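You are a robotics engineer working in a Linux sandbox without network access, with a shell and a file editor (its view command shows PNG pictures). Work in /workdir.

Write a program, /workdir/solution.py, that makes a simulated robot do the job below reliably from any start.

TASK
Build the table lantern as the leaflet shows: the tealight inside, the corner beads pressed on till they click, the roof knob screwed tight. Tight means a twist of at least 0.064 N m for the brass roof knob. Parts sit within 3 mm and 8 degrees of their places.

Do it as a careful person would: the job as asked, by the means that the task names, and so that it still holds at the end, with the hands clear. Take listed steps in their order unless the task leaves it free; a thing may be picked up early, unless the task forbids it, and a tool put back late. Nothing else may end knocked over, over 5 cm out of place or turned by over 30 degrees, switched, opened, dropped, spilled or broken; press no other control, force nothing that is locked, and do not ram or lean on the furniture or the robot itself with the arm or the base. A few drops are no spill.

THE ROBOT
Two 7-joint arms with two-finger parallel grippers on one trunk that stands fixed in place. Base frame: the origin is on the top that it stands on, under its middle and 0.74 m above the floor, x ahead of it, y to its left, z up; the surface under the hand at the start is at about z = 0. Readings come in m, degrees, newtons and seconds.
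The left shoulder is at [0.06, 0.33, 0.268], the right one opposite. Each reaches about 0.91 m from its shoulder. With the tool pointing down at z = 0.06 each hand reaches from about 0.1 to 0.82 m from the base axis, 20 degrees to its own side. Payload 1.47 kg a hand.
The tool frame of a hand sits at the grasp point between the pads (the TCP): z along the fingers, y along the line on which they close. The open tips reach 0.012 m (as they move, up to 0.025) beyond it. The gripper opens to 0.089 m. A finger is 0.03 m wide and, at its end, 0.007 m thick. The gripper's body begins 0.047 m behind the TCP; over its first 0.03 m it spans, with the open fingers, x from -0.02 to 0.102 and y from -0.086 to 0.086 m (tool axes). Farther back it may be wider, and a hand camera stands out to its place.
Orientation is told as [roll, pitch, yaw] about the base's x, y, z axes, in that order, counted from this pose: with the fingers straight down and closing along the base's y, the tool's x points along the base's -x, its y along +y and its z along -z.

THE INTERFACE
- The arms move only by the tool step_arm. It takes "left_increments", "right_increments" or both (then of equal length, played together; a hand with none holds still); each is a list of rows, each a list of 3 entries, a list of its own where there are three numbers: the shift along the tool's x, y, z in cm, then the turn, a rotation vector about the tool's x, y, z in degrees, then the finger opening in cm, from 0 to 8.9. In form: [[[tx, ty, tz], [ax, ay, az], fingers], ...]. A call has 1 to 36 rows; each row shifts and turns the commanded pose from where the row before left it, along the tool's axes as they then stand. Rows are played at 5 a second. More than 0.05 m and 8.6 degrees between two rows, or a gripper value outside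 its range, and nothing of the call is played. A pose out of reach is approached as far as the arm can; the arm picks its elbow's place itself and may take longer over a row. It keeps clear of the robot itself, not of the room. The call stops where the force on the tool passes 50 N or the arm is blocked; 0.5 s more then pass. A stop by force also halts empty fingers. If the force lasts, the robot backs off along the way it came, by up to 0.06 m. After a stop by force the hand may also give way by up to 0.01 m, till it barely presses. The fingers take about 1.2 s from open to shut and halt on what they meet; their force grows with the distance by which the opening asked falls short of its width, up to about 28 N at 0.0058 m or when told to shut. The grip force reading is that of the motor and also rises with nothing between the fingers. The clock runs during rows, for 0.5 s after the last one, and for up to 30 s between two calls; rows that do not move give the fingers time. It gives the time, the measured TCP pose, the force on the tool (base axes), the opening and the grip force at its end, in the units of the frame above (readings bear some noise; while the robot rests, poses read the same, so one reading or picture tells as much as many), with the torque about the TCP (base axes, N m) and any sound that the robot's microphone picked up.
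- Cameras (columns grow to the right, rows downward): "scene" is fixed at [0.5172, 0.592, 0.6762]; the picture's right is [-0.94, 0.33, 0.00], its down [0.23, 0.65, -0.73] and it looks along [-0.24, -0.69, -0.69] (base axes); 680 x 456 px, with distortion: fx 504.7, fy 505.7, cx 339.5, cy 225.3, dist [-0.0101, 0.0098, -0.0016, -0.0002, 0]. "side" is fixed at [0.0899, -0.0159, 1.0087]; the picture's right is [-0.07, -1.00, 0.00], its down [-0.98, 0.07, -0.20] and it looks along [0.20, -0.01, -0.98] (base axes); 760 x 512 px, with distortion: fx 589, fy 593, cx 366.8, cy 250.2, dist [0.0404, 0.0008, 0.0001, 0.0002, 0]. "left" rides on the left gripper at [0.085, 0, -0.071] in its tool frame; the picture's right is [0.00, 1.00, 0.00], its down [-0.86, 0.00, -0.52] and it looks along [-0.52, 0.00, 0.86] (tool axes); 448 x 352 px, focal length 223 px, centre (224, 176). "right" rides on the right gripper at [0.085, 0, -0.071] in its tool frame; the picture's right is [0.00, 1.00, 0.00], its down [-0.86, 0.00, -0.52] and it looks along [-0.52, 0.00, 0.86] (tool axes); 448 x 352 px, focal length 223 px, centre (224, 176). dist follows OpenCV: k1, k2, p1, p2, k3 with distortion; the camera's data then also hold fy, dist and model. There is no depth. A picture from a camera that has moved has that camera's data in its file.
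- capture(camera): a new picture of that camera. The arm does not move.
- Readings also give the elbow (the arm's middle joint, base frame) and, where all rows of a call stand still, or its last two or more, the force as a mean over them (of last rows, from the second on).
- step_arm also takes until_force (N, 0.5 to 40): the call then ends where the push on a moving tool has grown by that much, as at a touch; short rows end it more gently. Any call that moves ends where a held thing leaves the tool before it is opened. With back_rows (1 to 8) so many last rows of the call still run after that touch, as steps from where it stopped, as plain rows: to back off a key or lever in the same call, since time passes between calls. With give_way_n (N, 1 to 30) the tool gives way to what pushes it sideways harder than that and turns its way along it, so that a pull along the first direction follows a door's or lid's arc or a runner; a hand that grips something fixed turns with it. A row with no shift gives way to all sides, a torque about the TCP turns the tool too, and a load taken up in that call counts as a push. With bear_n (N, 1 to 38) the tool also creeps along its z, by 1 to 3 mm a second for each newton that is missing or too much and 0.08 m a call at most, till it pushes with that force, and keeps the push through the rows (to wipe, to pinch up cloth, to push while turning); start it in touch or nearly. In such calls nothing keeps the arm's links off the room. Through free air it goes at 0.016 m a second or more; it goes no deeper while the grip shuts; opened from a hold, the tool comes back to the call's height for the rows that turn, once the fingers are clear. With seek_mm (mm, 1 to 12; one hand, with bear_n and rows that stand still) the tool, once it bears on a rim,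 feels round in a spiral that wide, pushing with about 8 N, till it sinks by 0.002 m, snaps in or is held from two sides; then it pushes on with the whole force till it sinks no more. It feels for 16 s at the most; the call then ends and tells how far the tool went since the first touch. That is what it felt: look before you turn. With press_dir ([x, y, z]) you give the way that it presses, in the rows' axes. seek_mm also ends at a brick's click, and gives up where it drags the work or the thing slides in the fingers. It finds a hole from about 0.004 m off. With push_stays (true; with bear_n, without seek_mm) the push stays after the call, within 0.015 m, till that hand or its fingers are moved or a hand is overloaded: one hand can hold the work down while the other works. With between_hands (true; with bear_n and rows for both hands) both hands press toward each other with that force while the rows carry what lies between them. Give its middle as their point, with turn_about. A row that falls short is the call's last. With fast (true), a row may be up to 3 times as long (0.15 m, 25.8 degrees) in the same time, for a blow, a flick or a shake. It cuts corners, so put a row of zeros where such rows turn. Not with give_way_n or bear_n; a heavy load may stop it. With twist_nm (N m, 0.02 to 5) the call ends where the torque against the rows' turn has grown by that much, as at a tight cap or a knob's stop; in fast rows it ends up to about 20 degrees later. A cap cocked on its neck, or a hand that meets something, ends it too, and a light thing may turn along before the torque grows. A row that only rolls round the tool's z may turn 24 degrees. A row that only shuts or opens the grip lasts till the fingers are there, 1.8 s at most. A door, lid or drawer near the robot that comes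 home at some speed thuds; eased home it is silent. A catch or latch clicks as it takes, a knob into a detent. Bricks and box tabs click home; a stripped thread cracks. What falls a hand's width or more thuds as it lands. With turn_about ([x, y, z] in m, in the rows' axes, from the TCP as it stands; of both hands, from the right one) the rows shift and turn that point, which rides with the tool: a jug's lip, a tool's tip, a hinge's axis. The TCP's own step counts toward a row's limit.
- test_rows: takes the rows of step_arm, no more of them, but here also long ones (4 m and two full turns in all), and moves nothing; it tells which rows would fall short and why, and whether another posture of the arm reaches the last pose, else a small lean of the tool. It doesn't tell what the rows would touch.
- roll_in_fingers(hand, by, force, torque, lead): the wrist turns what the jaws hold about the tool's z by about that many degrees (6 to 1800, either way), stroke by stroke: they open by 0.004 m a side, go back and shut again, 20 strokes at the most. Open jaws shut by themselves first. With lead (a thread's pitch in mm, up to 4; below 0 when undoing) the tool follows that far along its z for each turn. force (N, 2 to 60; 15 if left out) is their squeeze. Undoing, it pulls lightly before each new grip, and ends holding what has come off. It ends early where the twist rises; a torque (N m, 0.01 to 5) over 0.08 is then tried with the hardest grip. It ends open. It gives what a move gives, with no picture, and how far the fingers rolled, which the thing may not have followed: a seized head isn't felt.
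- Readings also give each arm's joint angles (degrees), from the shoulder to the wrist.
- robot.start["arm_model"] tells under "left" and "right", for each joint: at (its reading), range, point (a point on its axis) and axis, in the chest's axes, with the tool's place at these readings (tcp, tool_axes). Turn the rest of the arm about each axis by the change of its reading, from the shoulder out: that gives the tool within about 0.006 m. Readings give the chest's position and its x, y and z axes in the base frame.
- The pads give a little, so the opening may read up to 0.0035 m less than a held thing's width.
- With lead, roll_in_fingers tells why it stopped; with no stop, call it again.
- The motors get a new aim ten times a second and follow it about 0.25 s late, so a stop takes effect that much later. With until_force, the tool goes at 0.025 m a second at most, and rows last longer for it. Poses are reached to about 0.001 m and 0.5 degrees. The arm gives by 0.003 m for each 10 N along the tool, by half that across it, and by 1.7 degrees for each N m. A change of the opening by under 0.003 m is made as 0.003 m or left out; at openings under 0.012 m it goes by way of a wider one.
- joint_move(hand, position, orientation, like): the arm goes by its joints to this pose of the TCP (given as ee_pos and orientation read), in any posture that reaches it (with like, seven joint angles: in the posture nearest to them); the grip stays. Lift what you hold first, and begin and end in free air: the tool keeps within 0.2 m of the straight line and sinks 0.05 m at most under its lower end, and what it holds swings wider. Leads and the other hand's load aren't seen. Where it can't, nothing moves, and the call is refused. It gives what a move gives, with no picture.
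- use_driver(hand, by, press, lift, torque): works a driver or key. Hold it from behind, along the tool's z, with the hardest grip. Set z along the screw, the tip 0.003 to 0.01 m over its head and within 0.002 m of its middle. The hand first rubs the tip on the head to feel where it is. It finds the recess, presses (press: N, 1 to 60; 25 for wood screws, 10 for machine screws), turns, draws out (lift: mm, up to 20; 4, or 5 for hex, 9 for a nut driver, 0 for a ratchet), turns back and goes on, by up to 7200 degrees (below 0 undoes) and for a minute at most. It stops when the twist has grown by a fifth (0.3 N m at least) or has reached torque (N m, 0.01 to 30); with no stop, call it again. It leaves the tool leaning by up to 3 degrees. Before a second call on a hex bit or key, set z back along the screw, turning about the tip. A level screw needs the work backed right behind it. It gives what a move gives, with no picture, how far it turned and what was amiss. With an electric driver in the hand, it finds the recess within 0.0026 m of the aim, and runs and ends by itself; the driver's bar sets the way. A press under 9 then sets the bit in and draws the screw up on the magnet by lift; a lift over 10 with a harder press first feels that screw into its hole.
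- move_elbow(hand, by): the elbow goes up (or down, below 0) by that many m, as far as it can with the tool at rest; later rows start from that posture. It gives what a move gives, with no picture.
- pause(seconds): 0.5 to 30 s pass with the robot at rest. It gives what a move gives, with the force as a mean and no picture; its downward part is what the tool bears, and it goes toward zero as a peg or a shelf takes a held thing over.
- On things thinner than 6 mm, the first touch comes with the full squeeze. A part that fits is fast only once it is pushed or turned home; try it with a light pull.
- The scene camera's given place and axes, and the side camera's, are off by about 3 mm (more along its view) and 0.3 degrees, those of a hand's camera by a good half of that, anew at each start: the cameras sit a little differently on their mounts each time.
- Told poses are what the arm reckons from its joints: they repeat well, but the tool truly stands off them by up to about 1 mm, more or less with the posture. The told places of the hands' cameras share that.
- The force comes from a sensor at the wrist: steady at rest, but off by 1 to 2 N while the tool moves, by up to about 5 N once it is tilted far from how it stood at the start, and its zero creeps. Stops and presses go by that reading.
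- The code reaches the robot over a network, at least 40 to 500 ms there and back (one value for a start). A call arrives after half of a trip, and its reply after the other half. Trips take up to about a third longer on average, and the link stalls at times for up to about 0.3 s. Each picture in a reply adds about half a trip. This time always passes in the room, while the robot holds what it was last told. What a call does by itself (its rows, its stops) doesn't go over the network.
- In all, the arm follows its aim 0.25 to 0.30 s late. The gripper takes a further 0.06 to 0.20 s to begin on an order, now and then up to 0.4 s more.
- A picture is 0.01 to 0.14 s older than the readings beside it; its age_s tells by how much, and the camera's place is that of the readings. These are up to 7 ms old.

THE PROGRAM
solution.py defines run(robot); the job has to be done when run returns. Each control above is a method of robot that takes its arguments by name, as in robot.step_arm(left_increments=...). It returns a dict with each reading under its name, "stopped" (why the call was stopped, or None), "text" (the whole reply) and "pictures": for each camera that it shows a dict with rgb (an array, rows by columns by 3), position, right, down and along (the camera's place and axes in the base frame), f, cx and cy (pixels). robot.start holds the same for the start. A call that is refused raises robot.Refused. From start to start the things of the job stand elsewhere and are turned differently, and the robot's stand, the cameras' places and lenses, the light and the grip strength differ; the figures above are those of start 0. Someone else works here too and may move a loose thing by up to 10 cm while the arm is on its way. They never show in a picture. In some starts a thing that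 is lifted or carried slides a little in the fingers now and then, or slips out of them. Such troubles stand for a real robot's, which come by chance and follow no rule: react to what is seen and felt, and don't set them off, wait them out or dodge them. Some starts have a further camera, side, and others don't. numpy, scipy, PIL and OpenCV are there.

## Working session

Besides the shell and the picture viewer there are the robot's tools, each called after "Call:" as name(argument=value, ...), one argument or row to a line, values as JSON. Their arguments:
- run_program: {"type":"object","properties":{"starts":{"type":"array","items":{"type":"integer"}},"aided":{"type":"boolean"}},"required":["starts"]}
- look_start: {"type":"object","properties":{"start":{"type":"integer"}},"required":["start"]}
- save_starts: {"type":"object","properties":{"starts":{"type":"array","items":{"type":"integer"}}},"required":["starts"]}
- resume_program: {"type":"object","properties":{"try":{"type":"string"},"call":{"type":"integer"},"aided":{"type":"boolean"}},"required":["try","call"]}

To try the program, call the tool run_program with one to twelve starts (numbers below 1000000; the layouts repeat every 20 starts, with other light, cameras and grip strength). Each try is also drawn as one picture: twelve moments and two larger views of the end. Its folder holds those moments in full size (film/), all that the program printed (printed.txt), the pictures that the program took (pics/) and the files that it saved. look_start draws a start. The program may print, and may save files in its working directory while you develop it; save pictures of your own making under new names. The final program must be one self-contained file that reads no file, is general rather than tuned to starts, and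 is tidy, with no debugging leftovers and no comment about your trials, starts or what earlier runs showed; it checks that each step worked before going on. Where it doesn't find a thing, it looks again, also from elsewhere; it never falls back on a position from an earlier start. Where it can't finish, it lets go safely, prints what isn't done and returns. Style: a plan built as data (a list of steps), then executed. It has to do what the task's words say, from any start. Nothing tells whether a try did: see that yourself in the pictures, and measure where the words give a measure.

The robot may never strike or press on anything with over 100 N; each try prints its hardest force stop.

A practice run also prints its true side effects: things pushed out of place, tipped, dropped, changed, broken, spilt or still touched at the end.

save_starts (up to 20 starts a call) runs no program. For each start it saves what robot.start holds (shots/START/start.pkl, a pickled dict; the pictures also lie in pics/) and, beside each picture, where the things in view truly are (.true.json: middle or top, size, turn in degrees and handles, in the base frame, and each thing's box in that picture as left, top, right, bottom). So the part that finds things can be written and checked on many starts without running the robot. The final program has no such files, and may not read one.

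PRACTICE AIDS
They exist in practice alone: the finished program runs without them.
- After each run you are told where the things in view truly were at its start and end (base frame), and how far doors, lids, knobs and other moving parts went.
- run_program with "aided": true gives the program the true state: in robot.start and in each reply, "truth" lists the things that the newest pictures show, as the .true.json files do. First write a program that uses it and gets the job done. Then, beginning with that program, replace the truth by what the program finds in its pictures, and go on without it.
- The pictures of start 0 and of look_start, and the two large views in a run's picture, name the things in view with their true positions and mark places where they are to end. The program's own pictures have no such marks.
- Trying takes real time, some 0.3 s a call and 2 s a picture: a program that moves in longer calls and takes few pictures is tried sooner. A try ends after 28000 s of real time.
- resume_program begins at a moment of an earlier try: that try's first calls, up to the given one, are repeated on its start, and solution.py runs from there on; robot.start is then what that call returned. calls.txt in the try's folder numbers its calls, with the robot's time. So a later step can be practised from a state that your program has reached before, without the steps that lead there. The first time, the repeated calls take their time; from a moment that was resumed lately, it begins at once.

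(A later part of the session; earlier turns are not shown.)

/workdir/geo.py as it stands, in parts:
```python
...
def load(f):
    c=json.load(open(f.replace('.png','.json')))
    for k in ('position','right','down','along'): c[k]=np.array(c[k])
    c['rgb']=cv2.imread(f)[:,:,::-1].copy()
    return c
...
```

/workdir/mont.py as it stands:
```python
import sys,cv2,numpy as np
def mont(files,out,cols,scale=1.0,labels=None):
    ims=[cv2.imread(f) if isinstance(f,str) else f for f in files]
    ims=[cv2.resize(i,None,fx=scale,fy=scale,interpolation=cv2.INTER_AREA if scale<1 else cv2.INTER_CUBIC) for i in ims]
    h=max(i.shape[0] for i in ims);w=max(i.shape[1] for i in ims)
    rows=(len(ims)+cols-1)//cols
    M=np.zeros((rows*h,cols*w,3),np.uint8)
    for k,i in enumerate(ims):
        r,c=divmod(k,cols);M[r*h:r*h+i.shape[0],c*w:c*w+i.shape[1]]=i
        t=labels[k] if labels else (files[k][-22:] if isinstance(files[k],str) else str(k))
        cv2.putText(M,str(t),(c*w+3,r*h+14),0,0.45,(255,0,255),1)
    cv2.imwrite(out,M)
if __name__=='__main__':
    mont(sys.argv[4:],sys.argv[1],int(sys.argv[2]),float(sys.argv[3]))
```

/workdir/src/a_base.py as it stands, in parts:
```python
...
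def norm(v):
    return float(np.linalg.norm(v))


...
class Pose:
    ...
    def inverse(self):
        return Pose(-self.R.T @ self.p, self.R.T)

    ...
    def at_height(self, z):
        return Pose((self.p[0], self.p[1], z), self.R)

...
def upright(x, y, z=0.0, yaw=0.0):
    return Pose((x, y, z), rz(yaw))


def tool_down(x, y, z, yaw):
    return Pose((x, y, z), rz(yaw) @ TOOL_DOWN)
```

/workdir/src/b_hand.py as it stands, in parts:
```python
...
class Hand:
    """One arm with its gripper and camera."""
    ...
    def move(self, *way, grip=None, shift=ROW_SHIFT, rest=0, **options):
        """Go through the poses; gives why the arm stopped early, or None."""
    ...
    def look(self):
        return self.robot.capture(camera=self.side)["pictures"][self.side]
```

```bash
cd /workdir && cat > ds.py <<'EOF'
import pickle,glob,numpy as np,cv2
def data(n):
    f=glob.glob(f'/workdir/runs/0[01][089]_start{n}/data.pkl')[0]
    return pickle.load(open(f,'rb'))
EOF
python3 -c "
from ds import *
from mont import mont
o,t=data(20)
print([(a,b) for a,b,c in o]); print(o[0][2].keys())
for x in t: print(x)
mont([c['rgb'][:,:,::-1].copy() for a,b,c in o],'v/a.png',4,1,[a for a,b,c in o])
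"; ls runs/003_start0/pics
```

```text
[('survey', 'left'), ('survey', 'left'), ('post', 'left'), ('frame', 'left'), ('survey', 'right'), ('survey', 'right'), ('survey', 'right'), ('base', 'right'), ('panel', 'right')]
dict_keys(['position', 'right', 'down', 'along', 'f', 'cx', 'cy', 'age_s', 'rgb'])
{'name': 'lantern base', 'centre': [0.319, 0.032, 0.066], 'size': [0.138, 0.138, 0.132], 'yaw': -86.0, 'tilt': 0, 'foot_top_z': [0.0, 0.132]}
{'name': 'brass tealight dish', 'centre': [0.204, -0.095, 0.007], 'size': [0.045, 0.045, 0.014], 'yaw': -164.0, 'tilt': 0, 'foot_top_z': [0.0, 0.014]}
{'name': 'tealight', 'centre': [0.352, -0.096, 0.009], 'size': [0.038, 0.038, 0.017], 'yaw': 9.0, 'tilt': 0, 'foot_top_z': [0.0, 0.017]}
{'name': 'grooved post', 'centre': [0.478, 0.272, 0.062], 'size': [0.02, 0.02, 0.1], 'yaw': 95.0, 'tilt': 0, 'foot_top_z': [0.012, 0.112]}
{'name': 'grooved post', 'centre': [0.483, 0.219, 0.062], 'size': [0.02, 0.02, 0.1], 'yaw': -175.0, 'tilt': 0, 'foot_top_z': [0.012, 0.112]}
{'name': 'grooved post', 'centre': [0.487, 0.165, 0.062], 'size': [0.02, 0.02, 0.1], 'yaw': 95.0, 'tilt': 0, 'foot_top_z': [0.012, 0.112]}
{'name': 'grooved post', 'centre': [0.492, 0.111, 0.062], 'size': [0.02, 0.02, 0.1], 'yaw': -175.0, 'tilt': 0, 'foot_top_z': [0.012, 0.112]}
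{'name': 'red window panel', 'centre': [0.494, -0.157, 0.052], 'size': [0.087, 0.003, 0.095], 'yaw': -90.0, 'tilt': 3, 'foot_top_z': [0.004, 0.099]}
{'name': 'yellow window panel', 'centre': [0.414, -0.273, 0.052], 'size': [0.087, 0.003, 0.095], 'yaw': -90.0, 'tilt': 3, 'foot_top_z': [0.004, 0.099]}
{'name': 'green window panel', 'centre': [0.494, -0.273, 0.052], 'size': [0.087, 0.003, 0.095], 'yaw': -90.0, 'tilt': 3, 'foot_top_z': [0.004, 0.099]}
{'name': 'blue window panel', 'centre': [0.414, -0.157, 0.052], 'size': [0.087, 0.003, 0.095], 'yaw': -90.0, 'tilt': 3, 'foot_top_z': [0.004, 0.099]}
{'name': 'square frame', 'centre': [0.31, 0.222, 0.019], 'size': [0.128, 0.128, 0.009], 'yaw': -84.0, 'tilt': 0, 'foot_top_z': [0.014, 0.023]}
{'name': 'copper roof', 'centre': [0.226, -0.233, 0.029], 'size': [0.094, 0.094, 0.058], 'yaw': 30.0, 'tilt': 0, 'foot_top_z': [0.0, 0.058]}
{'name': 'white corner bead', 'centre': [0.499, 0.033, 0.008], 'size': [0.017, 0.017, 0.015], 'yaw': 75.0, 'tilt': 0, 'foot_top_z': [0.0, 0.015]}
{'name': 'white corner bead', 'centre': [0.447, -0.049, 0.008], 'size': [0.017, 0.017, 0.015], 'yaw': -39.0, 'tilt': 0, 'foot_top_z': [0.0, 0.015]}
{'name': 'white corner bead', 'centre': [0.189, 0.039, 0.008], 'size': [0.017, 0.017, 0.015], 'yaw': 111.0, 'tilt': 0, 'foot_top_z': [0.0, 0.015]}
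000_left.json
000_left.png
000_right.json
000_right.png
000_scene.json
000_scene.png
000_side.json
000_side.png
003_left.json
003_left.png
006_left.json
006_left.png
008_left.json
008_left.png
010_left.json
010_left.png
012_left.json
012_left.png
015_left.json
015_left.png
017_left.json
017_left.png
019_left.json
019_left.png
022_left.json
022_left.png
024_left.json
024_left.png
026_left.json
026_left.png
029_left.json
029_left.png
```

View /workdir/v/a.png

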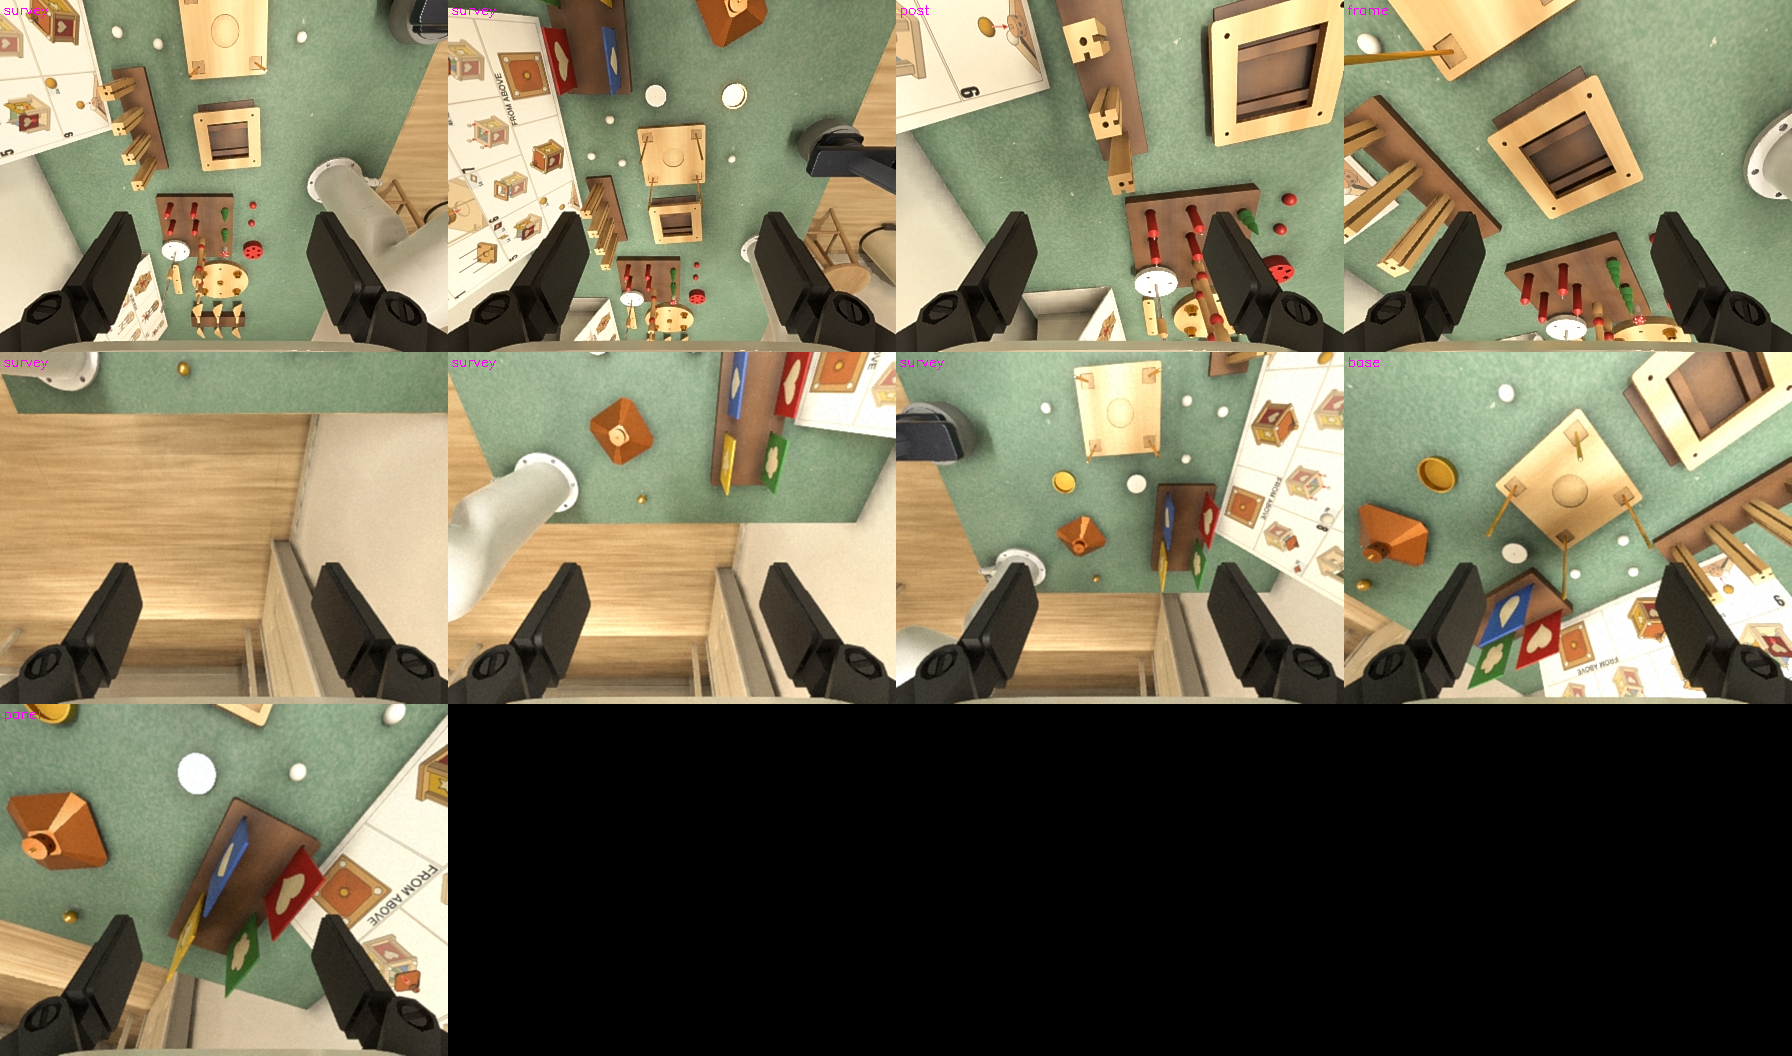

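```bash
cd /workdir && python3 mont.py v/a.png 4 1 runs/003_start0/pics/0{06,08,10,12,15,17,19,22}_left.png; ls runs/004_start0/pics | grep png | tr '\n' ' '; ls v
```

```text
000_left.png 000_right.png 000_scene.png 000_side.png 004_left.png 006_left.png 009_left.png 011_left.png 014_left.png 016_left.png 019_left.png 021_left.png 024_left.png 026_left.png 029_left.png 031_left.png 034_left.png 038_right.png 040_right.png 043_right.png 045_right.png 048_right.png 050_right.png 053_right.png 055_right.png 058_right.png a.png
b.png
c.png
d.png
```

View /workdir/v/a.png

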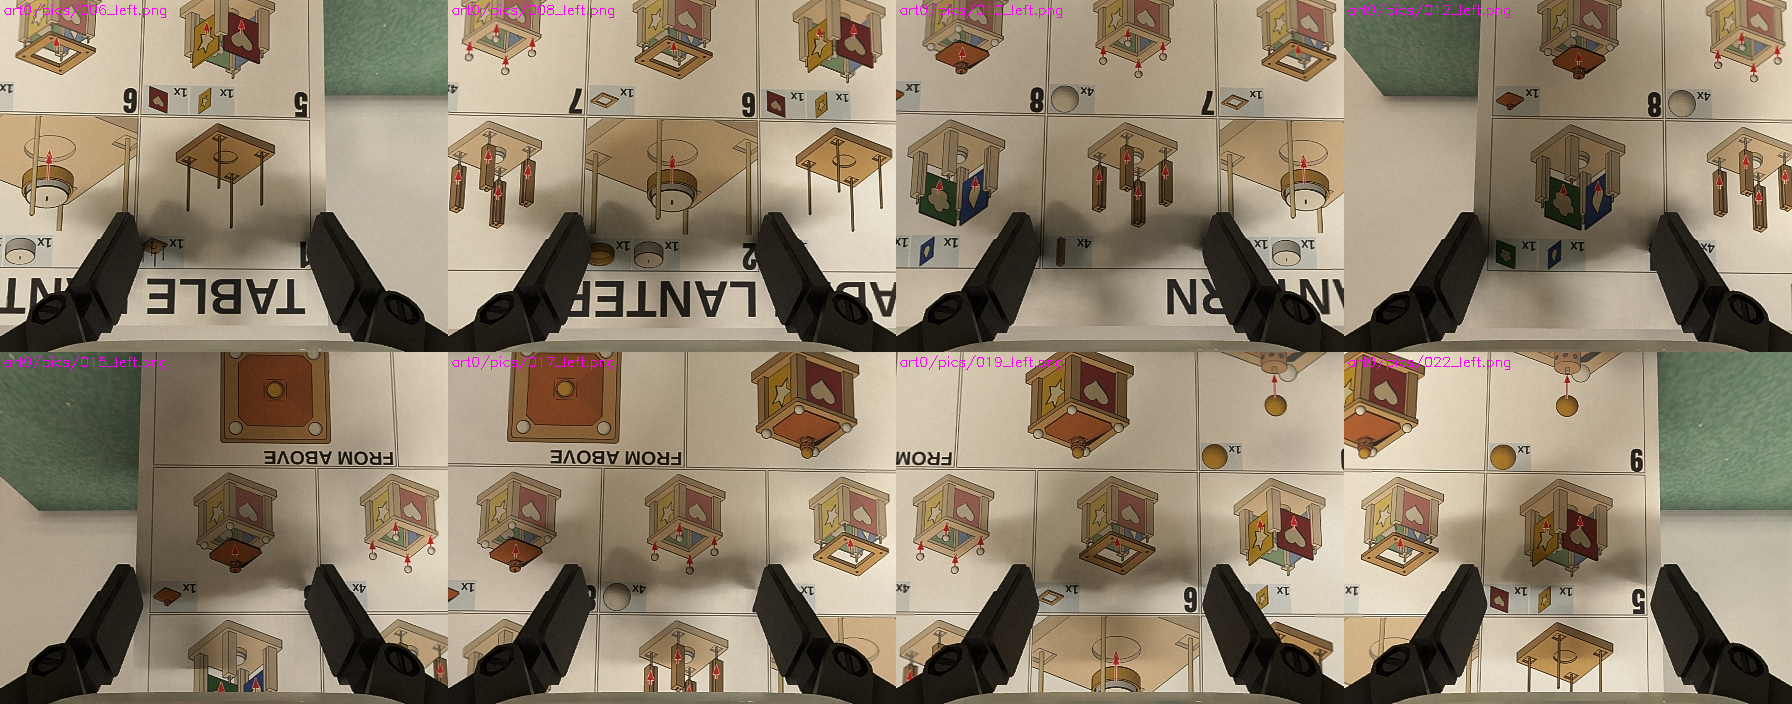

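```bash
cd /workdir && python3 mont.py v/a.png 4 1 runs/004_start0/pics/0{04,26,31,34}_left.png runs/004_start0/pics/0{38,40,43,45,48,50,53,55}_right.png
```

```text
(no output)
```

View /workdir/v/a.png

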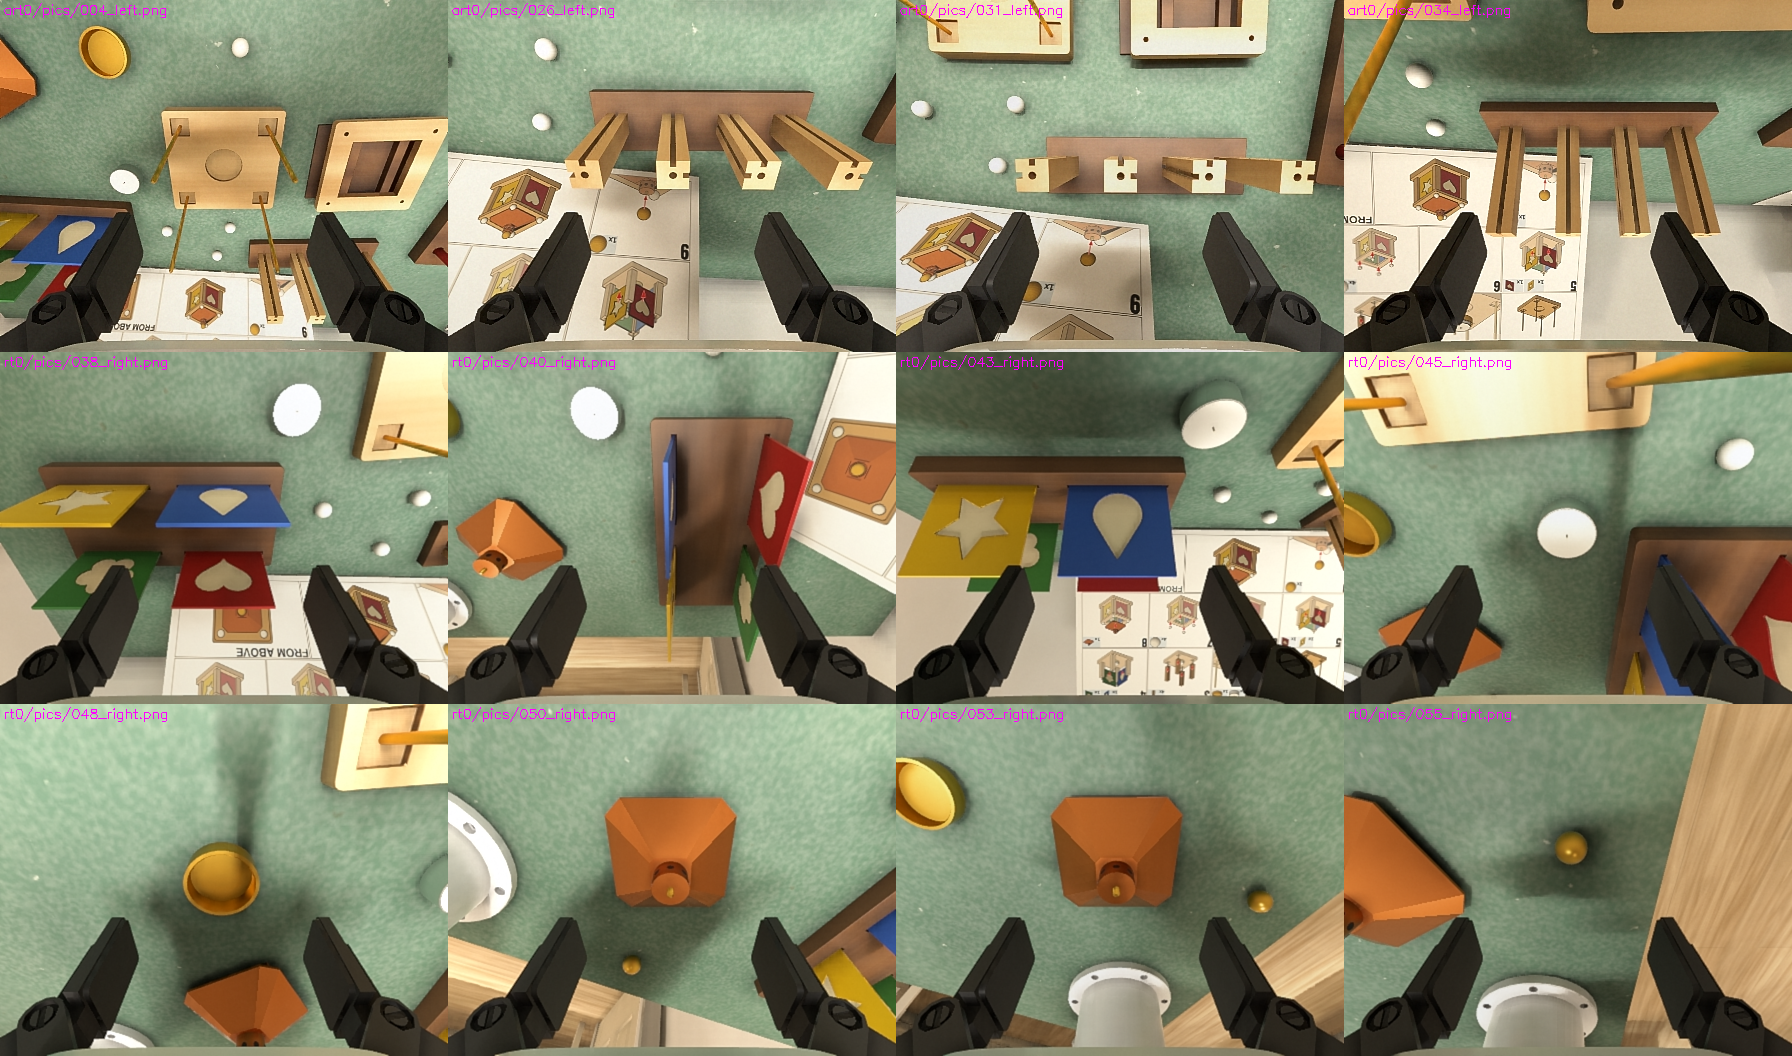

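```bash
cd /workdir && cat > x0.py <<'EOF'

np.set_printoptions(precision=2,suppress=True,linewidth=170)
def log(H,tag,s=None):
    r=H.reply
    print(tag,'t%.0f'%r['t'],H.pose.p,'yaw%.1f'%H.pose.yaw,'F',H.force,'T',H.torque,'w%.1f'%H.width,'g%.0f'%r[H.side+'_grip_force'],(s or '')[:60],r.get('sound') or '')
def tru(r,name):
    return [(t['centre'],t['yaw'],t['tilt']) for t in r.get('truth',[]) if name in t['name']]
BASE=upright(318.72,31.65,0,4.13)
EOF
cat > e7.py <<'EOF'
def run(robot):
    L,R=Hand(robot,'left'),Hand(robot,'right')
    R.move(R.aim.at_height(380),tool_down(140,-640,380,-160))
    g=tool_down(487.44,164.70,109,95)
    L.move(g.at_height(260),g.at_height(170),grip=40);L.look()
    s=L.move(g);log(L,'at',s)
    s=L.move(grip=0);log(L,'shut',s);print(L.reply['text']);print(L.reply.keys())
    off=L.pose.inverse()@upright(487.44,164.70,12,5)
    L.look()
    s=L.move(L.aim.at_height(150),until_force=15);log(L,'up',s)
    L.move(L.aim.at_height(250));L.look()
    def at(dx,dy,z): return BASE@upright(50+dx,-50+dy,z,0)@off.inverse()
    L.move(at(0,0,150))
    for dx,dy in ((5,0),(3,0),(2,0),(1.3,0),(0,2),(0,1.3),(.7,0),(0,0)):
        L.move(at(dx,dy,136));e=(BASE.inverse()@L.pose@off).p-[50,-50,0]
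        s=L.move(at(dx,dy,120),until_force=3,shift=4);print(e,(BASE.inverse()@L.pose@off).p-[50,-50,0]);log(L,'try',s)
        if dx==5:print(L.reply['text']);L.look()
        if dx or dy: L.move(at(dx,dy,138))
    s=L.move(at(0,0,10),until_force=6);print((BASE.inverse()@L.pose@off).p-[50,-50,0]);log(L,'down',s);L.look()
    L.move(grip=36);log(L,'open');L.move(L.aim.at_height(220));L.look()
EOF
cat src/a_base.py src/b_hand.py x0.py e7.py > solution.py
```

```text
(no output)
```

Call:
run_program(
  starts=[0],
  aided=true,
)

```text
start 0: the program ran to its end; ended at 48 s after 39 calls; force stops 0; side effects: none; picture: runs/011_start0/film.png
truly, at the start (base frame, m): lantern base middle [0.319, 0.032, 0.066], turned -86.0 degrees; brass tealight dish middle [0.204, -0.095, 0.007], turned -164.0 degrees; tealight middle [0.352, -0.096, 0.009], turned 9.0 degrees; grooved post middle [0.478, 0.272, 0.062], turned 95.0 degrees; grooved post middle [0.483, 0.219, 0.062], turned -175.0 degrees; grooved post middle [0.487, 0.165, 0.062], turned 95.0 degrees; grooved post middle [0.492, 0.111, 0.062], turned -175.0 degrees; red window panel middle [0.494, -0.157, 0.052], turned -90.0 degrees; yellow window panel middle [0.414, -0.273, 0.052], turned -90.0 degrees; green window panel middle [0.494, -0.273, 0.052], turned -90.0 degrees; blue window panel middle [0.414, -0.157, 0.052], turned -90.0 degrees; square frame middle [0.31, 0.222, 0.019], turned -84.0 degrees; copper roof middle [0.226, -0.233, 0.029], turned 30.0 degrees; white corner bead middle [0.499, 0.033, 0.008], turned 75.0 degrees; white corner bead middle [0.447, -0.049, 0.008], turned -39.0 degrees; white corner bead middle [0.189, 0.039, 0.008], turned 111.0 degrees
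truly, at the end (base frame, m): lantern base middle [0.319, 0.032, 0.066], turned -86.0 degrees; brass tealight dish middle [0.204, -0.095, 0.007], turned -164.0 degrees; tealight middle [0.352, -0.096, 0.009], turned 9.0 degrees; grooved post middle [0.478, 0.272, 0.062], turned 95.0 degrees; grooved post middle [0.483, 0.219, 0.062], turned -175.0 degrees; grooved post middle [0.372, -0.014, 0.064], turned 94.0 degrees; grooved post middle [0.492, 0.111, 0.062], turned -175.0 degrees; red window panel middle [0.494, -0.157, 0.052], turned -90.0 degrees; yellow window panel middle [0.414, -0.273, 0.052], turned -90.0 degrees; green window panel middle [0.494, -0.273, 0.052], turned -90.0 degrees; blue window panel middle [0.414, -0.157, 0.052], turned -90.0 degrees; square frame middle [0.31, 0.222, 0.019], turned -84.0 degrees; copper roof middle [0.226, -0.233, 0.029], turned 30.0 degrees; white corner bead middle [0.499, 0.033, 0.008], turned 75.0 degrees; white corner bead middle [0.447, -0.049, 0.008], turned -39.0 degrees; white corner bead middle [0.189, 0.039, 0.008], turned 111.0 degrees
.1 F [-0.4 -0.1 -0.5] T [ 0.02 -0.06  0.01] w19.9 g28  
[  4.77  -0.34 136.2 ] [  4.96  -0.45 132.1 ]
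try t18 [377.  -13.9 229.4] yaw-265.9 F [-0.2 -0.3  1.1] T [ 0.03 -0.01  0.01] w19.9 g28 stopped in row 3 (left hand): the force on the tool changed  
t: 18.5
left_ee_pos: [0.377, -0.0139, 0.2294]
left_orientation: [0.1, 0.1, 94.1]
left_force: [-0.2, -0.3, 1.1]
left_ft_torque: [0.03, -0.01, 0.01]
left_width: 0.0199
left_grip_force: 28.0
left_joint angles: [52.4, -0.3, -5.1, 117.0, 0.1, 63.3, -38.7]
left_elbow: [0.0952, 0.2929, 0.561]
right_ee_pos: [0.1397, -0.6402, 0.38]
right_orientation: [-0.1, 0.1, -159.9]
right_force: [-0.2, -0.1, -0.1]
right_ft_torque: [0.0, -0.04, 0.0]
right_width: 0.0888
right_grip_force: 0.1
right_joint angles: [8.0, -56.9, -43.1, 115.6, -36.9, 108.4, -52.5]
right_elbow: [-0.157, -0.3967, 0.46]
left joints allow a turn about the tool's z of: [130.0, -210.0]
chest position: [-0.0001, 0.0001, 0.268]
chest axes: [[1.0, 0.0, 0.0], [0.0, 1.0, 0.0], [0.0, 0.0, 1.0]]
stopped in row 3 (left hand): the force on the tool changed by as much as was asked; the commanded pose now lies on the row's line, as far along as the tool got
[  2.72   0.69 136.2 ] [  2.92   0.26 132.  ]
try t22 [374.8 -14.2 229.3] yaw-265.9 F [-0.8 -0.1  0.7] T [ 0.02 -0.06  0.  ] w19.9 g27 stopped in row 4 (left hand): the force on the tool changed  
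[  2.82   0.78 135.8 ] [  3.3    0.44 131.9 ]
try t24 [375.  -14.  229.2] yaw-265.9 F [-0.8 -0.2  0.6] T [ 0.03 -0.1   0.01] w19.9 g28 stopped in row 3 (left hand): the force on the tool changed  
[  0.35  -0.42 137.  ] [  0.55  -0.85 119.5 ]
try t28 [372.8 -14.6 216.8] yaw-265.9 F [-0.2 -0.1  0.1] T [ 0.   -0.03  0.  ] w19.9 g28  
[ -0.54   1.15 135.4 ] [  0.     1.71 119.4 ]
try t31 [371.9 -12.1 216.7] yaw-265.9 F [-0.1  0.   0.5] T [-0.01 -0.05  0.01] w19.9 g28  
[ -0.81   1.23 135.6 ] [ -0.16   0.82 119.7 ]
try t34 [371.8 -13.  217. ] yaw-265.9 F [ 0.  -0.2  0.1] T [0.02 0.   0.  ] w19.9 g28  
[  0.66  -0.75 135.7 ] [  0.19  -0.32 119.3 ]
try t37 [372.4 -14.1 216.6] yaw-265.9 F [-0.6  0.3  0.1] T [-0.06 -0.09 -0.01] w19.9 g27  
[ -0.2    0.22 135.8 ] [ -0.29   0.02 120.  ]
try t40 [371.9 -13.8 217.3] yaw-265.9 F [-0.2  0.2  0.1] T [-0.03 -0.03  0.  ] w19.9 g28  
[-0.15 -0.55 13.6 ]
down t46 [371.9 -14.2 110.9] yaw-265.9 F [-0.3 -0.1  1.4] T [-0.1  -0.1  -0.01] w19.9 g28 stopped in row 3 (left hand): the force on the tool changed  
open t47 [371.9 -14.2 110.9] yaw-266.0 F [-0.2 -0.3  0.7] T [ 0.03 -0.02  0.  ] w36.5 g0
```

```bash
cd /workdir && head -c 1800 runs/011_start0/printed.txt; python3 mont.py v/a.png 4 1 $(ls runs/011_start0/pics/*_left.png | tail -n +2)
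```

```text
at t10 [487.5 164.9 109.5] yaw-265.1 F [-0.5 -0.3  0.8] T [ 0.05 -0.07  0.  ] w40.1 g0  
shut t11 [487.3 165.  109.3] yaw-265.1 F [-0.5 -0.2  0.7] T [ 0.04 -0.07  0.01] w19.9 g28  
t: 11.2
left_ee_pos: [0.4873, 0.165, 0.1093]
left_orientation: [0.1, -0.2, 94.9]
left_force: [-0.5, -0.2, 0.7]
left_mean force: [-0.45, -0.19, 0.77]
left_ft_torque: [0.04, -0.07, 0.01]
left_width: 0.0199
left_grip_force: 28.2
left_joint angles: [42.9, 8.2, -22.0, 128.9, 4.3, 43.7, -67.1]
left_elbow: [0.139, 0.2831, 0.5511]
right_ee_pos: [0.1397, -0.6402, 0.38]
right_orientation: [-0.1, 0.1, -159.9]
right_force: [-0.1, -0.1, -0.1]
right_mean force: [-0.16, -0.04, -0.07]
right_ft_torque: [0.01, -0.02, 0.01]
right_width: 0.0888
right_grip_force: 0.0
right_joint angles: [8.0, -56.9, -43.1, 115.6, -36.9, 108.4, -52.5]
right_elbow: [-0.157, -0.3967, 0.46]
left joints allow a turn about the tool's z of: [110.0, -280.0]
chest position: [-0.0001, 0.0001, 0.268]
chest axes: [[1.0, 0.0, 0.0], [0.0, 1.0, 0.0], [0.0, 0.0, 1.0]]
dict_keys(['stopped', 'text', 't', 'left_ee_pos', 'left_orientation', 'left_force', 'left_mean force', 'left_ft_torque', 'left_width', 'left_grip_force', 'left_joint angles', 'left_elbow', 'right_ee_pos', 'right_orientation', 'right_force', 'right_mean force', 'right_ft_torque', 'right_width', 'right_grip_force', 'right_joint angles', 'right_elbow', "left joints allow a turn about the tool's z of", 'chest position', 'chest axes', 'truth', 'pictures'])
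up t14 [487.5 164.9 150.4] yaw-265.1 F [-0.4 -0.1 -0.5] T [ 0.02 -0.06  0.01] w19.9 g28  
[  4.77  -0.34 136.2 ] [  4.96  -0.45 132.1 ]
try t18 [377.  -13.9 229.4] yaw-265.9 F [-0.2 -0.3  1.1] T [ 0.03 -0.01  0.01] w19.9 g28 stopped in row 3 (left hand): the force on the tool changed  
t: 18.5
left_ee_pos: [0.377, -0.0139, 0.2294]
lef
```

View /workdir/v/a.png

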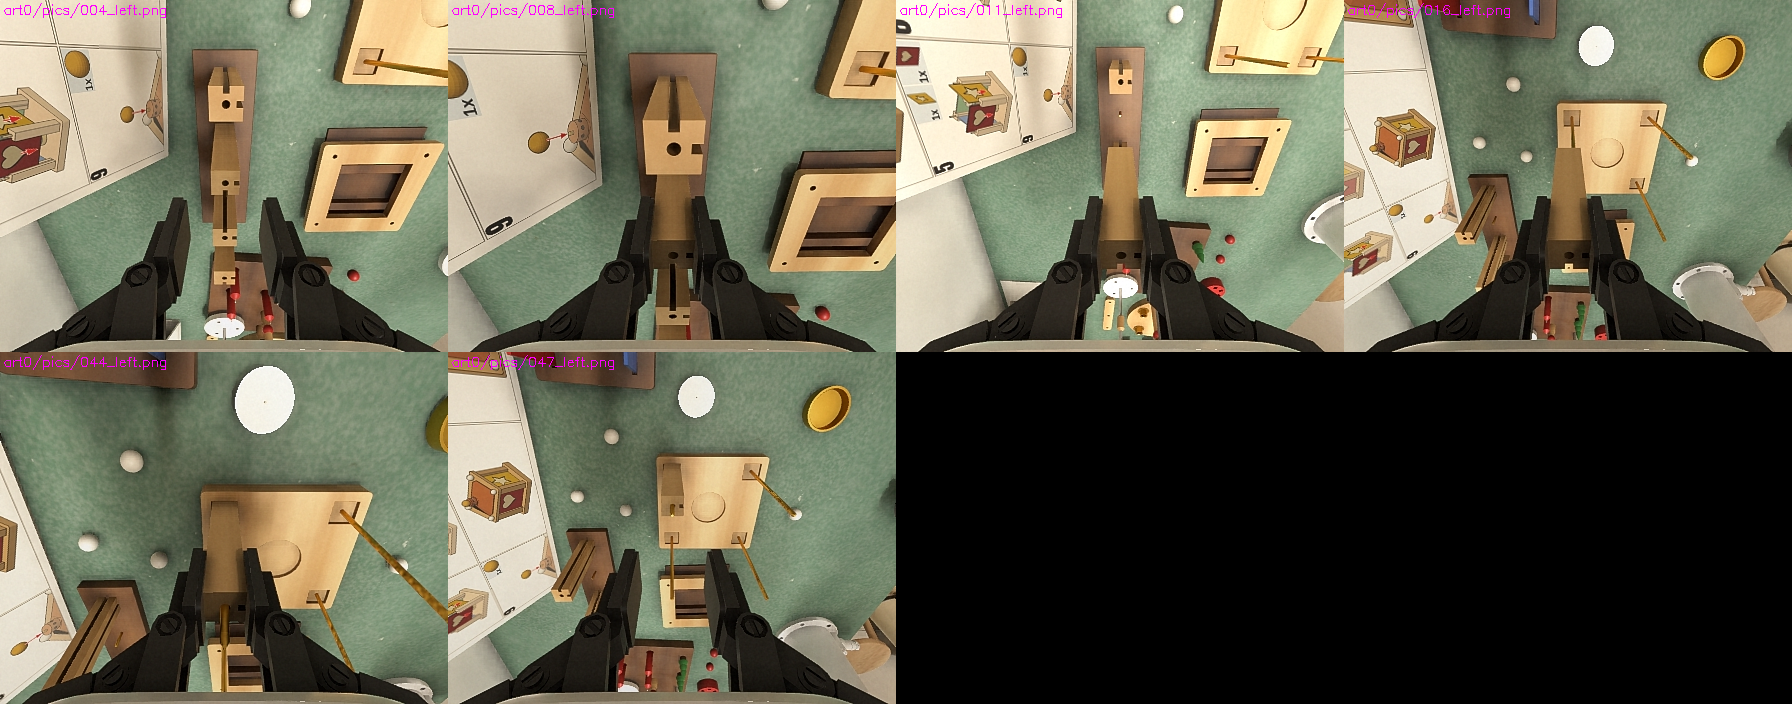

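```bash
cd /workdir; python3 -c "
from ds import *
S={'L':np.array([60,330]),'R':np.array([60,-330])}
for n in range(20,40):
    o,t=data(n)
    def d(nm,f=max):
        P=[np.array(x['centre'][:2])*1000 for x in t if nm in x['name']]
        return '%s'%nm[:4]+' '+'/'.join('%3.0f'%f([np.linalg.norm(p-S[s]) for p in P]) for s in 'LR') if P else nm[:4]+' none   '
    b=[x for x in t if 'base' in x['name']][0]
    print(n,'%4d'%b['yaw'],d('base'),d('post'),d('frame'),d('panel'),d('roof'),d('dish'),d('bead'),d('bead',min),[round(c['f'],1) for a,s,c in o[:1]],'dist' in o[0][2])
"
```

```text
20  -86 base 395/445 post 484/733 fram 272/606 pane 743/467 roof 587/192 dish 449/276 bead 542/570 bead 318/391 [223.2] False
21 -100 base 400/455 post 472/723 fram 254/614 pane 743/467 roof 617/209 dish 548/310 bead 514/634 bead 366/333 [223.2] False
22   -6 base 441/430 post 476/712 fram 196/550 pane 743/467 roof 841/570 dish 527/142 bead 571/841 bead 496/270 [223.2] False
23  -91 base 519/366 post 510/661 fram 305/447 pane 854/425 roof 797/173 dish 556/195 bead 895/537 bead 428/317 [223.2] False
24   95 base 665/194 post 647/523 fram 450/362 pane 950/475 roof 841/193 dish 1022/480 bead 854/381 bead 682/331 [223.2] False
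25  -77 base 443/448 post 457/747 fram 290/615 pane 756/440 roof 682/161 dish 407/299 bead 567/714 bead 183/528 [223.2] False
26  -90 base 430/445 post 467/734 fram 190/543 pane 743/467 roof 677/162 dish 507/309 bead 550/471 bead 393/290 [223.2] False
27  -92 base 409/471 post 435/758 fram 283/604 pane 743/467 roof 682/233 dish 482/366 bead 537/567 bead 218/486 [223.2] False
28   91 base 617/355 post 567/596 fram 397/376 pane 913/457 roof 822/186 dish 520/229 bead 713/496 bead 421/202 [223.2] False
29   80 base 389/355 post 428/649 fram 211/529 pane 781/402 roof 783/212 dish 656/124 bead 813/491 bead 510/256 [223.2] False
30  -89 base 450/420 post 467/748 fram 226/582 pane 753/455 roof 610/156 dish 565/323 bead 784/505 bead 471/281 [223.2] False
31  -99 base 360/385 post 467/742 fram 237/574 pane 743/467 roof 577/187 dish 673/273 bead 788/653 bead 335/294 [223.2] False
32 -149 base 350/382 post 329/703 fram 198/562 pane 717/366 roof 713/167 dish 519/161 bead 485/492 bead 184/445 [223.2] False
33  -93 base 437/382 post 409/698 fram 212/513 pane 758/404 roof 678/128 dish 427/241 bead 573/466 bead 495/249 [223.2] False
34  169 base 407/436 post 509/706 fram 309/655 pane 743/467 roof 698/147 dish 646/298 bead 582/513 bead 538/327 [223.2] False
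35  -95 base 455/408 post 481/688 fram 308/553 pane 757/445 roof 654/202 dish 438/294 bead 546/508 bead 211/157 [223.2] False
36  -87 base 687/307 post 640/517 fram 459/303 pane 1038/506 roof 851/191 dish 884/292 bead 765/345 bead 587/184 [223.2] False
37   96 base 409/455 post 458/746 fram 229/596 pane 743/467 roof 708/184 dish 576/196 bead 537/718 bead 315/315 [223.2] False
38   93 base 377/404 post 417/771 fram 264/584 pane 744/434 roof 701/219 dish 380/285 bead 797/567 bead 469/294 [223.2] False
39 -174 base 426/433 post 461/719 fram 203/590 pane 743/467 roof 563/178 dish 441/247 bead 719/574 bead 253/295 [223.2] False
```

```bash
cd /workdir && python3 -c "
import pickle,numpy as np
np.set_printoptions(precision=3,suppress=True,linewidth=160)
for n in (0,4):
    s=pickle.load(open(f'shots/{n}/start.pkl','rb'))
    m=s['arm_model']['right']
    for k,v in m.items(): print(k,np.array(v).tolist())
    print(s['right_ee_pos'],s['right_elbow'],s['chest position'])
for n in range(20):
    s=pickle.load(open(f'shots/{n}/start.pkl','rb'));print(n,s['arm_model']['right']['point'][0],s['arm_model']['left']['point'][0],s['chest position'],s['left_ee_pos'],s['right_ee_pos'],s['left_orientation'])
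"
```

```text
at [81.5, -28.04, -50.34, 125.57, -22.0, 74.31, -139.09]
range [[-175.0, 175.0], [-116.0, 118.0], [-175.0, 175.0], [-3.0, 181.0], [-175.0, 175.0], [-95.0, 178.0], [-175.0, 175.0]]
point [[0.06, -0.33, 0.0], [0.06, -0.33, 0.0], [0.0396, -0.4662, 0.2587], [0.084, -0.4429, 0.2744], [0.3669, -0.2361, 0.2513], [0.3669, -0.2361, 0.2513], [0.4243, -0.1862, 0.1544]]
axis [[0.0, 0.0, 1.0], [-0.989, 0.1479, 0.0], [-0.0695, -0.4649, 0.8827], [-0.5307, 0.7664, 0.3619], [0.7275, 0.631, -0.2694], [-0.655, 0.7557, 0.0011], [0.0, 0.0015, -1.0]]
slides [False, False, False, False, False, False, False]
tcp [0.4243, -0.186, 0.0046]
tool_axes [[-1.0, -0.0002, 0.0], [-0.0001, 1.0, 0.0015], [0.0, 0.0015, -1.0]]
[0.4245, -0.186, 0.2724] [0.0842, -0.4431, 0.5419] [-0.0001, 0.0001, 0.268]
at [-66.28, -15.35, -4.61, 117.45, -1.25, 77.86, 109.51]
range [[-175.0, 175.0], [-116.0, 118.0], [-175.0, 175.0], [-3.0, 181.0], [-175.0, 175.0], [-95.0, 178.0], [-175.0, 175.0]]
point [[0.06, -0.33, 0.0], [0.06, -0.33, 0.0], [0.0288, -0.259, 0.2826], [0.0452, -0.3069, 0.2964], [0.161, -0.6384, 0.3001], [0.161, -0.6384, 0.3001], [0.1864, -0.71, 0.2031]]
axis [[0.0, 0.0, 1.0], [0.9155, 0.4022, 0.0], [-0.1065, 0.2424, 0.9643], [0.9438, 0.3299, 0.0213], [0.3268, -0.9214, -0.2104], [0.9425, 0.3343, 0.0], [-0.0001, 0.0001, -1.0]]
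slides [False, False, False, False, False, False, False]
tcp [0.1864, -0.71, 0.0533]
tool_axes [[-1.0, -0.0004, 0.0001], [-0.0004, 1.0, 0.0001], [-0.0001, 0.0001, -1.0]]
[0.1866, -0.7098, 0.3214] [0.045, -0.307, 0.5641] [-0.0, -0.0001, 0.2681]
0 [0.06, -0.33, 0.0] [0.06, 0.33, 0.0] [-0.0001, 0.0001, 0.268] [0.3637, 0.1449, 0.3323] [0.4245, -0.186, 0.2724] [0.0, 0.0, 0.0]
1 [0.06, -0.33, 0.0] [0.06, 0.33, 0.0] [-0.0001, 0.0001, 0.2681] [0.3744, 0.1171, 0.2973] [0.3522, -0.1717, 0.3227] [-0.1, -0.1, 0.0]
2 [0.06, -0.33, 0.0] [0.06, 0.33, 0.0] [0.0, -0.0001, 0.268] [0.3774, 0.1057, 0.3395] [0.3391, -0.1955, 0.3509] [-0.2, 0.2, 0.3]
3 [0.06, -0.33, 0.0] [0.06, 0.33, 0.0] [-0.0, 0.0002, 0.2681] [0.4617, -0.0248, 0.2666] [0.3441, -0.4385, 0.3499] [0.0, 0.0, 0.0]
4 [0.06, -0.33, 0.0] [0.06, 0.33, 0.0] [-0.0, -0.0001, 0.2681] [0.3878, -0.0555, 0.2914] [0.1866, -0.7098, 0.3214] [0.0, 0.0, 0.2]
5 [0.06, -0.33, 0.0] [0.06, 0.33, 0.0] [0.0, 0.0001, 0.268] [0.4599, 0.0519, 0.3394] [0.3669, -0.2825, 0.3392] [0.0, 0.0, 0.1]
6 [0.06, -0.33, 0.0] [0.06, 0.33, 0.0] [-0.0001, 0.0, 0.268] [0.4837, 0.0912, 0.2438] [0.3774, -0.2666, 0.3303] [0.0, 0.0, 0.1]
7 [0.06, -0.33, 0.0] [0.06, 0.33, 0.0] [-0.0001, -0.0001, 0.268] [0.3858, 0.0648, 0.2937] [0.397, -0.238, 0.3151] [0.0, 0.1, 0.0]
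8 [0.06, -0.33, 0.0] [0.06, 0.33, 0.0] [0.0001, -0.0, 0.2681] [0.5055, -0.0227, 0.2957] [0.3786, -0.5169, 0.3342] [0.1, -0.1, 0.1]
9 [0.06, -0.33, 0.0] [0.06, 0.33, 0.0] [0.0, 0.0002, 0.2681] [0.4561, 0.0754, 0.2622] [0.4262, -0.4115, 0.2599] [-0.1, 0.0, 0.0]
10 [0.06, -0.33, 0.0] [0.06, 0.33, 0.0] [-0.0001, -0.0001, 0.2681] [0.3704, 0.1259, 0.338] [0.4156, -0.2036, 0.2641] [-0.1, 0.1, 0.1]
11 [0.06, -0.33, 0.0] [0.06, 0.33, 0.0] [-0.0, 0.0001, 0.2681] [0.3836, 0.0754, 0.3509] [0.3964, -0.2388, 0.2909] [-0.1, 0.1, 0.0]
12 [0.06, -0.33, 0.0] [0.06, 0.33, 0.0] [-0.0001, -0.0, 0.2681] [0.5262, 0.0298, 0.2557] [0.363, -0.2886, 0.3235] [0.0, 0.0, 0.0]
13 [0.06, -0.33, 0.0] [0.06, 0.33, 0.0] [-0.0, 0.0001, 0.268] [0.4622, 0.0218, 0.3007] [0.5051, -0.4318, 0.2413] [0.0, 0.0, 0.0]
14 [0.06, -0.33, 0.0] [0.06, 0.33, 0.0] [0.0001, -0.0, 0.2681] [0.4629, 0.0049, 0.253] [0.4218, -0.4208, 0.2847] [0.0, 0.0, 0.0]
15 [0.06, -0.33, 0.0] [0.06, 0.33, 0.0] [-0.0, -0.0, 0.2681] [0.4563, 0.0771, 0.2763] [0.3886, -0.2513, 0.3347] [0.0, 0.0, 0.0]
16 [0.06, -0.33, 0.0] [0.06, 0.33, 0.0] [0.0, 0.0, 0.2679] [0.3896, -0.0349, 0.2793] [0.0688, -0.7304, 0.3497] [0.0, -0.1, 0.0]
17 [0.06, -0.33, 0.0] [0.06, 0.33, 0.0] [0.0001, -0.0, 0.268] [0.3877, 0.0572, 0.3081] [0.4722, -0.305, 0.27] [0.0, 0.0, 0.0]
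18 [0.06, -0.33, 0.0] [0.06, 0.33, 0.0] [-0.0002, -0.0001, 0.268] [0.3906, 0.0306, 0.3347] [0.4308, -0.3923, 0.3182] [0.0, 0.0, 0.0]
19 [0.06, -0.33, 0.0] [0.06, 0.33, 0.0] [-0.0001, 0.0001, 0.2681] [0.4481, 0.1156, 0.2628] [0.4121, -0.298, 0.2717] [0.0, 0.0, 0.1]
```

```bash
cd /workdir
python3 mont.py v/a.png 4 1 runs/005_start0/pics/0{75,77,79,82}_right.png $(ls runs/005_start0/pics/0{6[3-9],7[0-2]}_left.png 2>/dev/null | head -4); cat runs/005_start0/pics/075_right.json | head -c 600; tail -25 e5.py | head -5; sed -n 70,84p runs/005_start0/calls.txt
```

```text
{"position": [0.3069, -0.2964, 0.32], "right": [-0.971, 0.225, 0.0812], "down": [0.1513, 0.3149, 0.937], "along": [0.1853, 0.9221, -0.3398], "f": 223.2, "cx": 224.0, "cy": 176.0, "age_s": 0.036}import pickle
def run(robot):
    L=Arm(robot,'left');rng=np.random.default_rng(0)
    P,R=L.p.copy(),L.R.copy();log=[]
    def cmd(p,Q,still=2):
70 71.1 s capture
71 71.2 s test_rows
```

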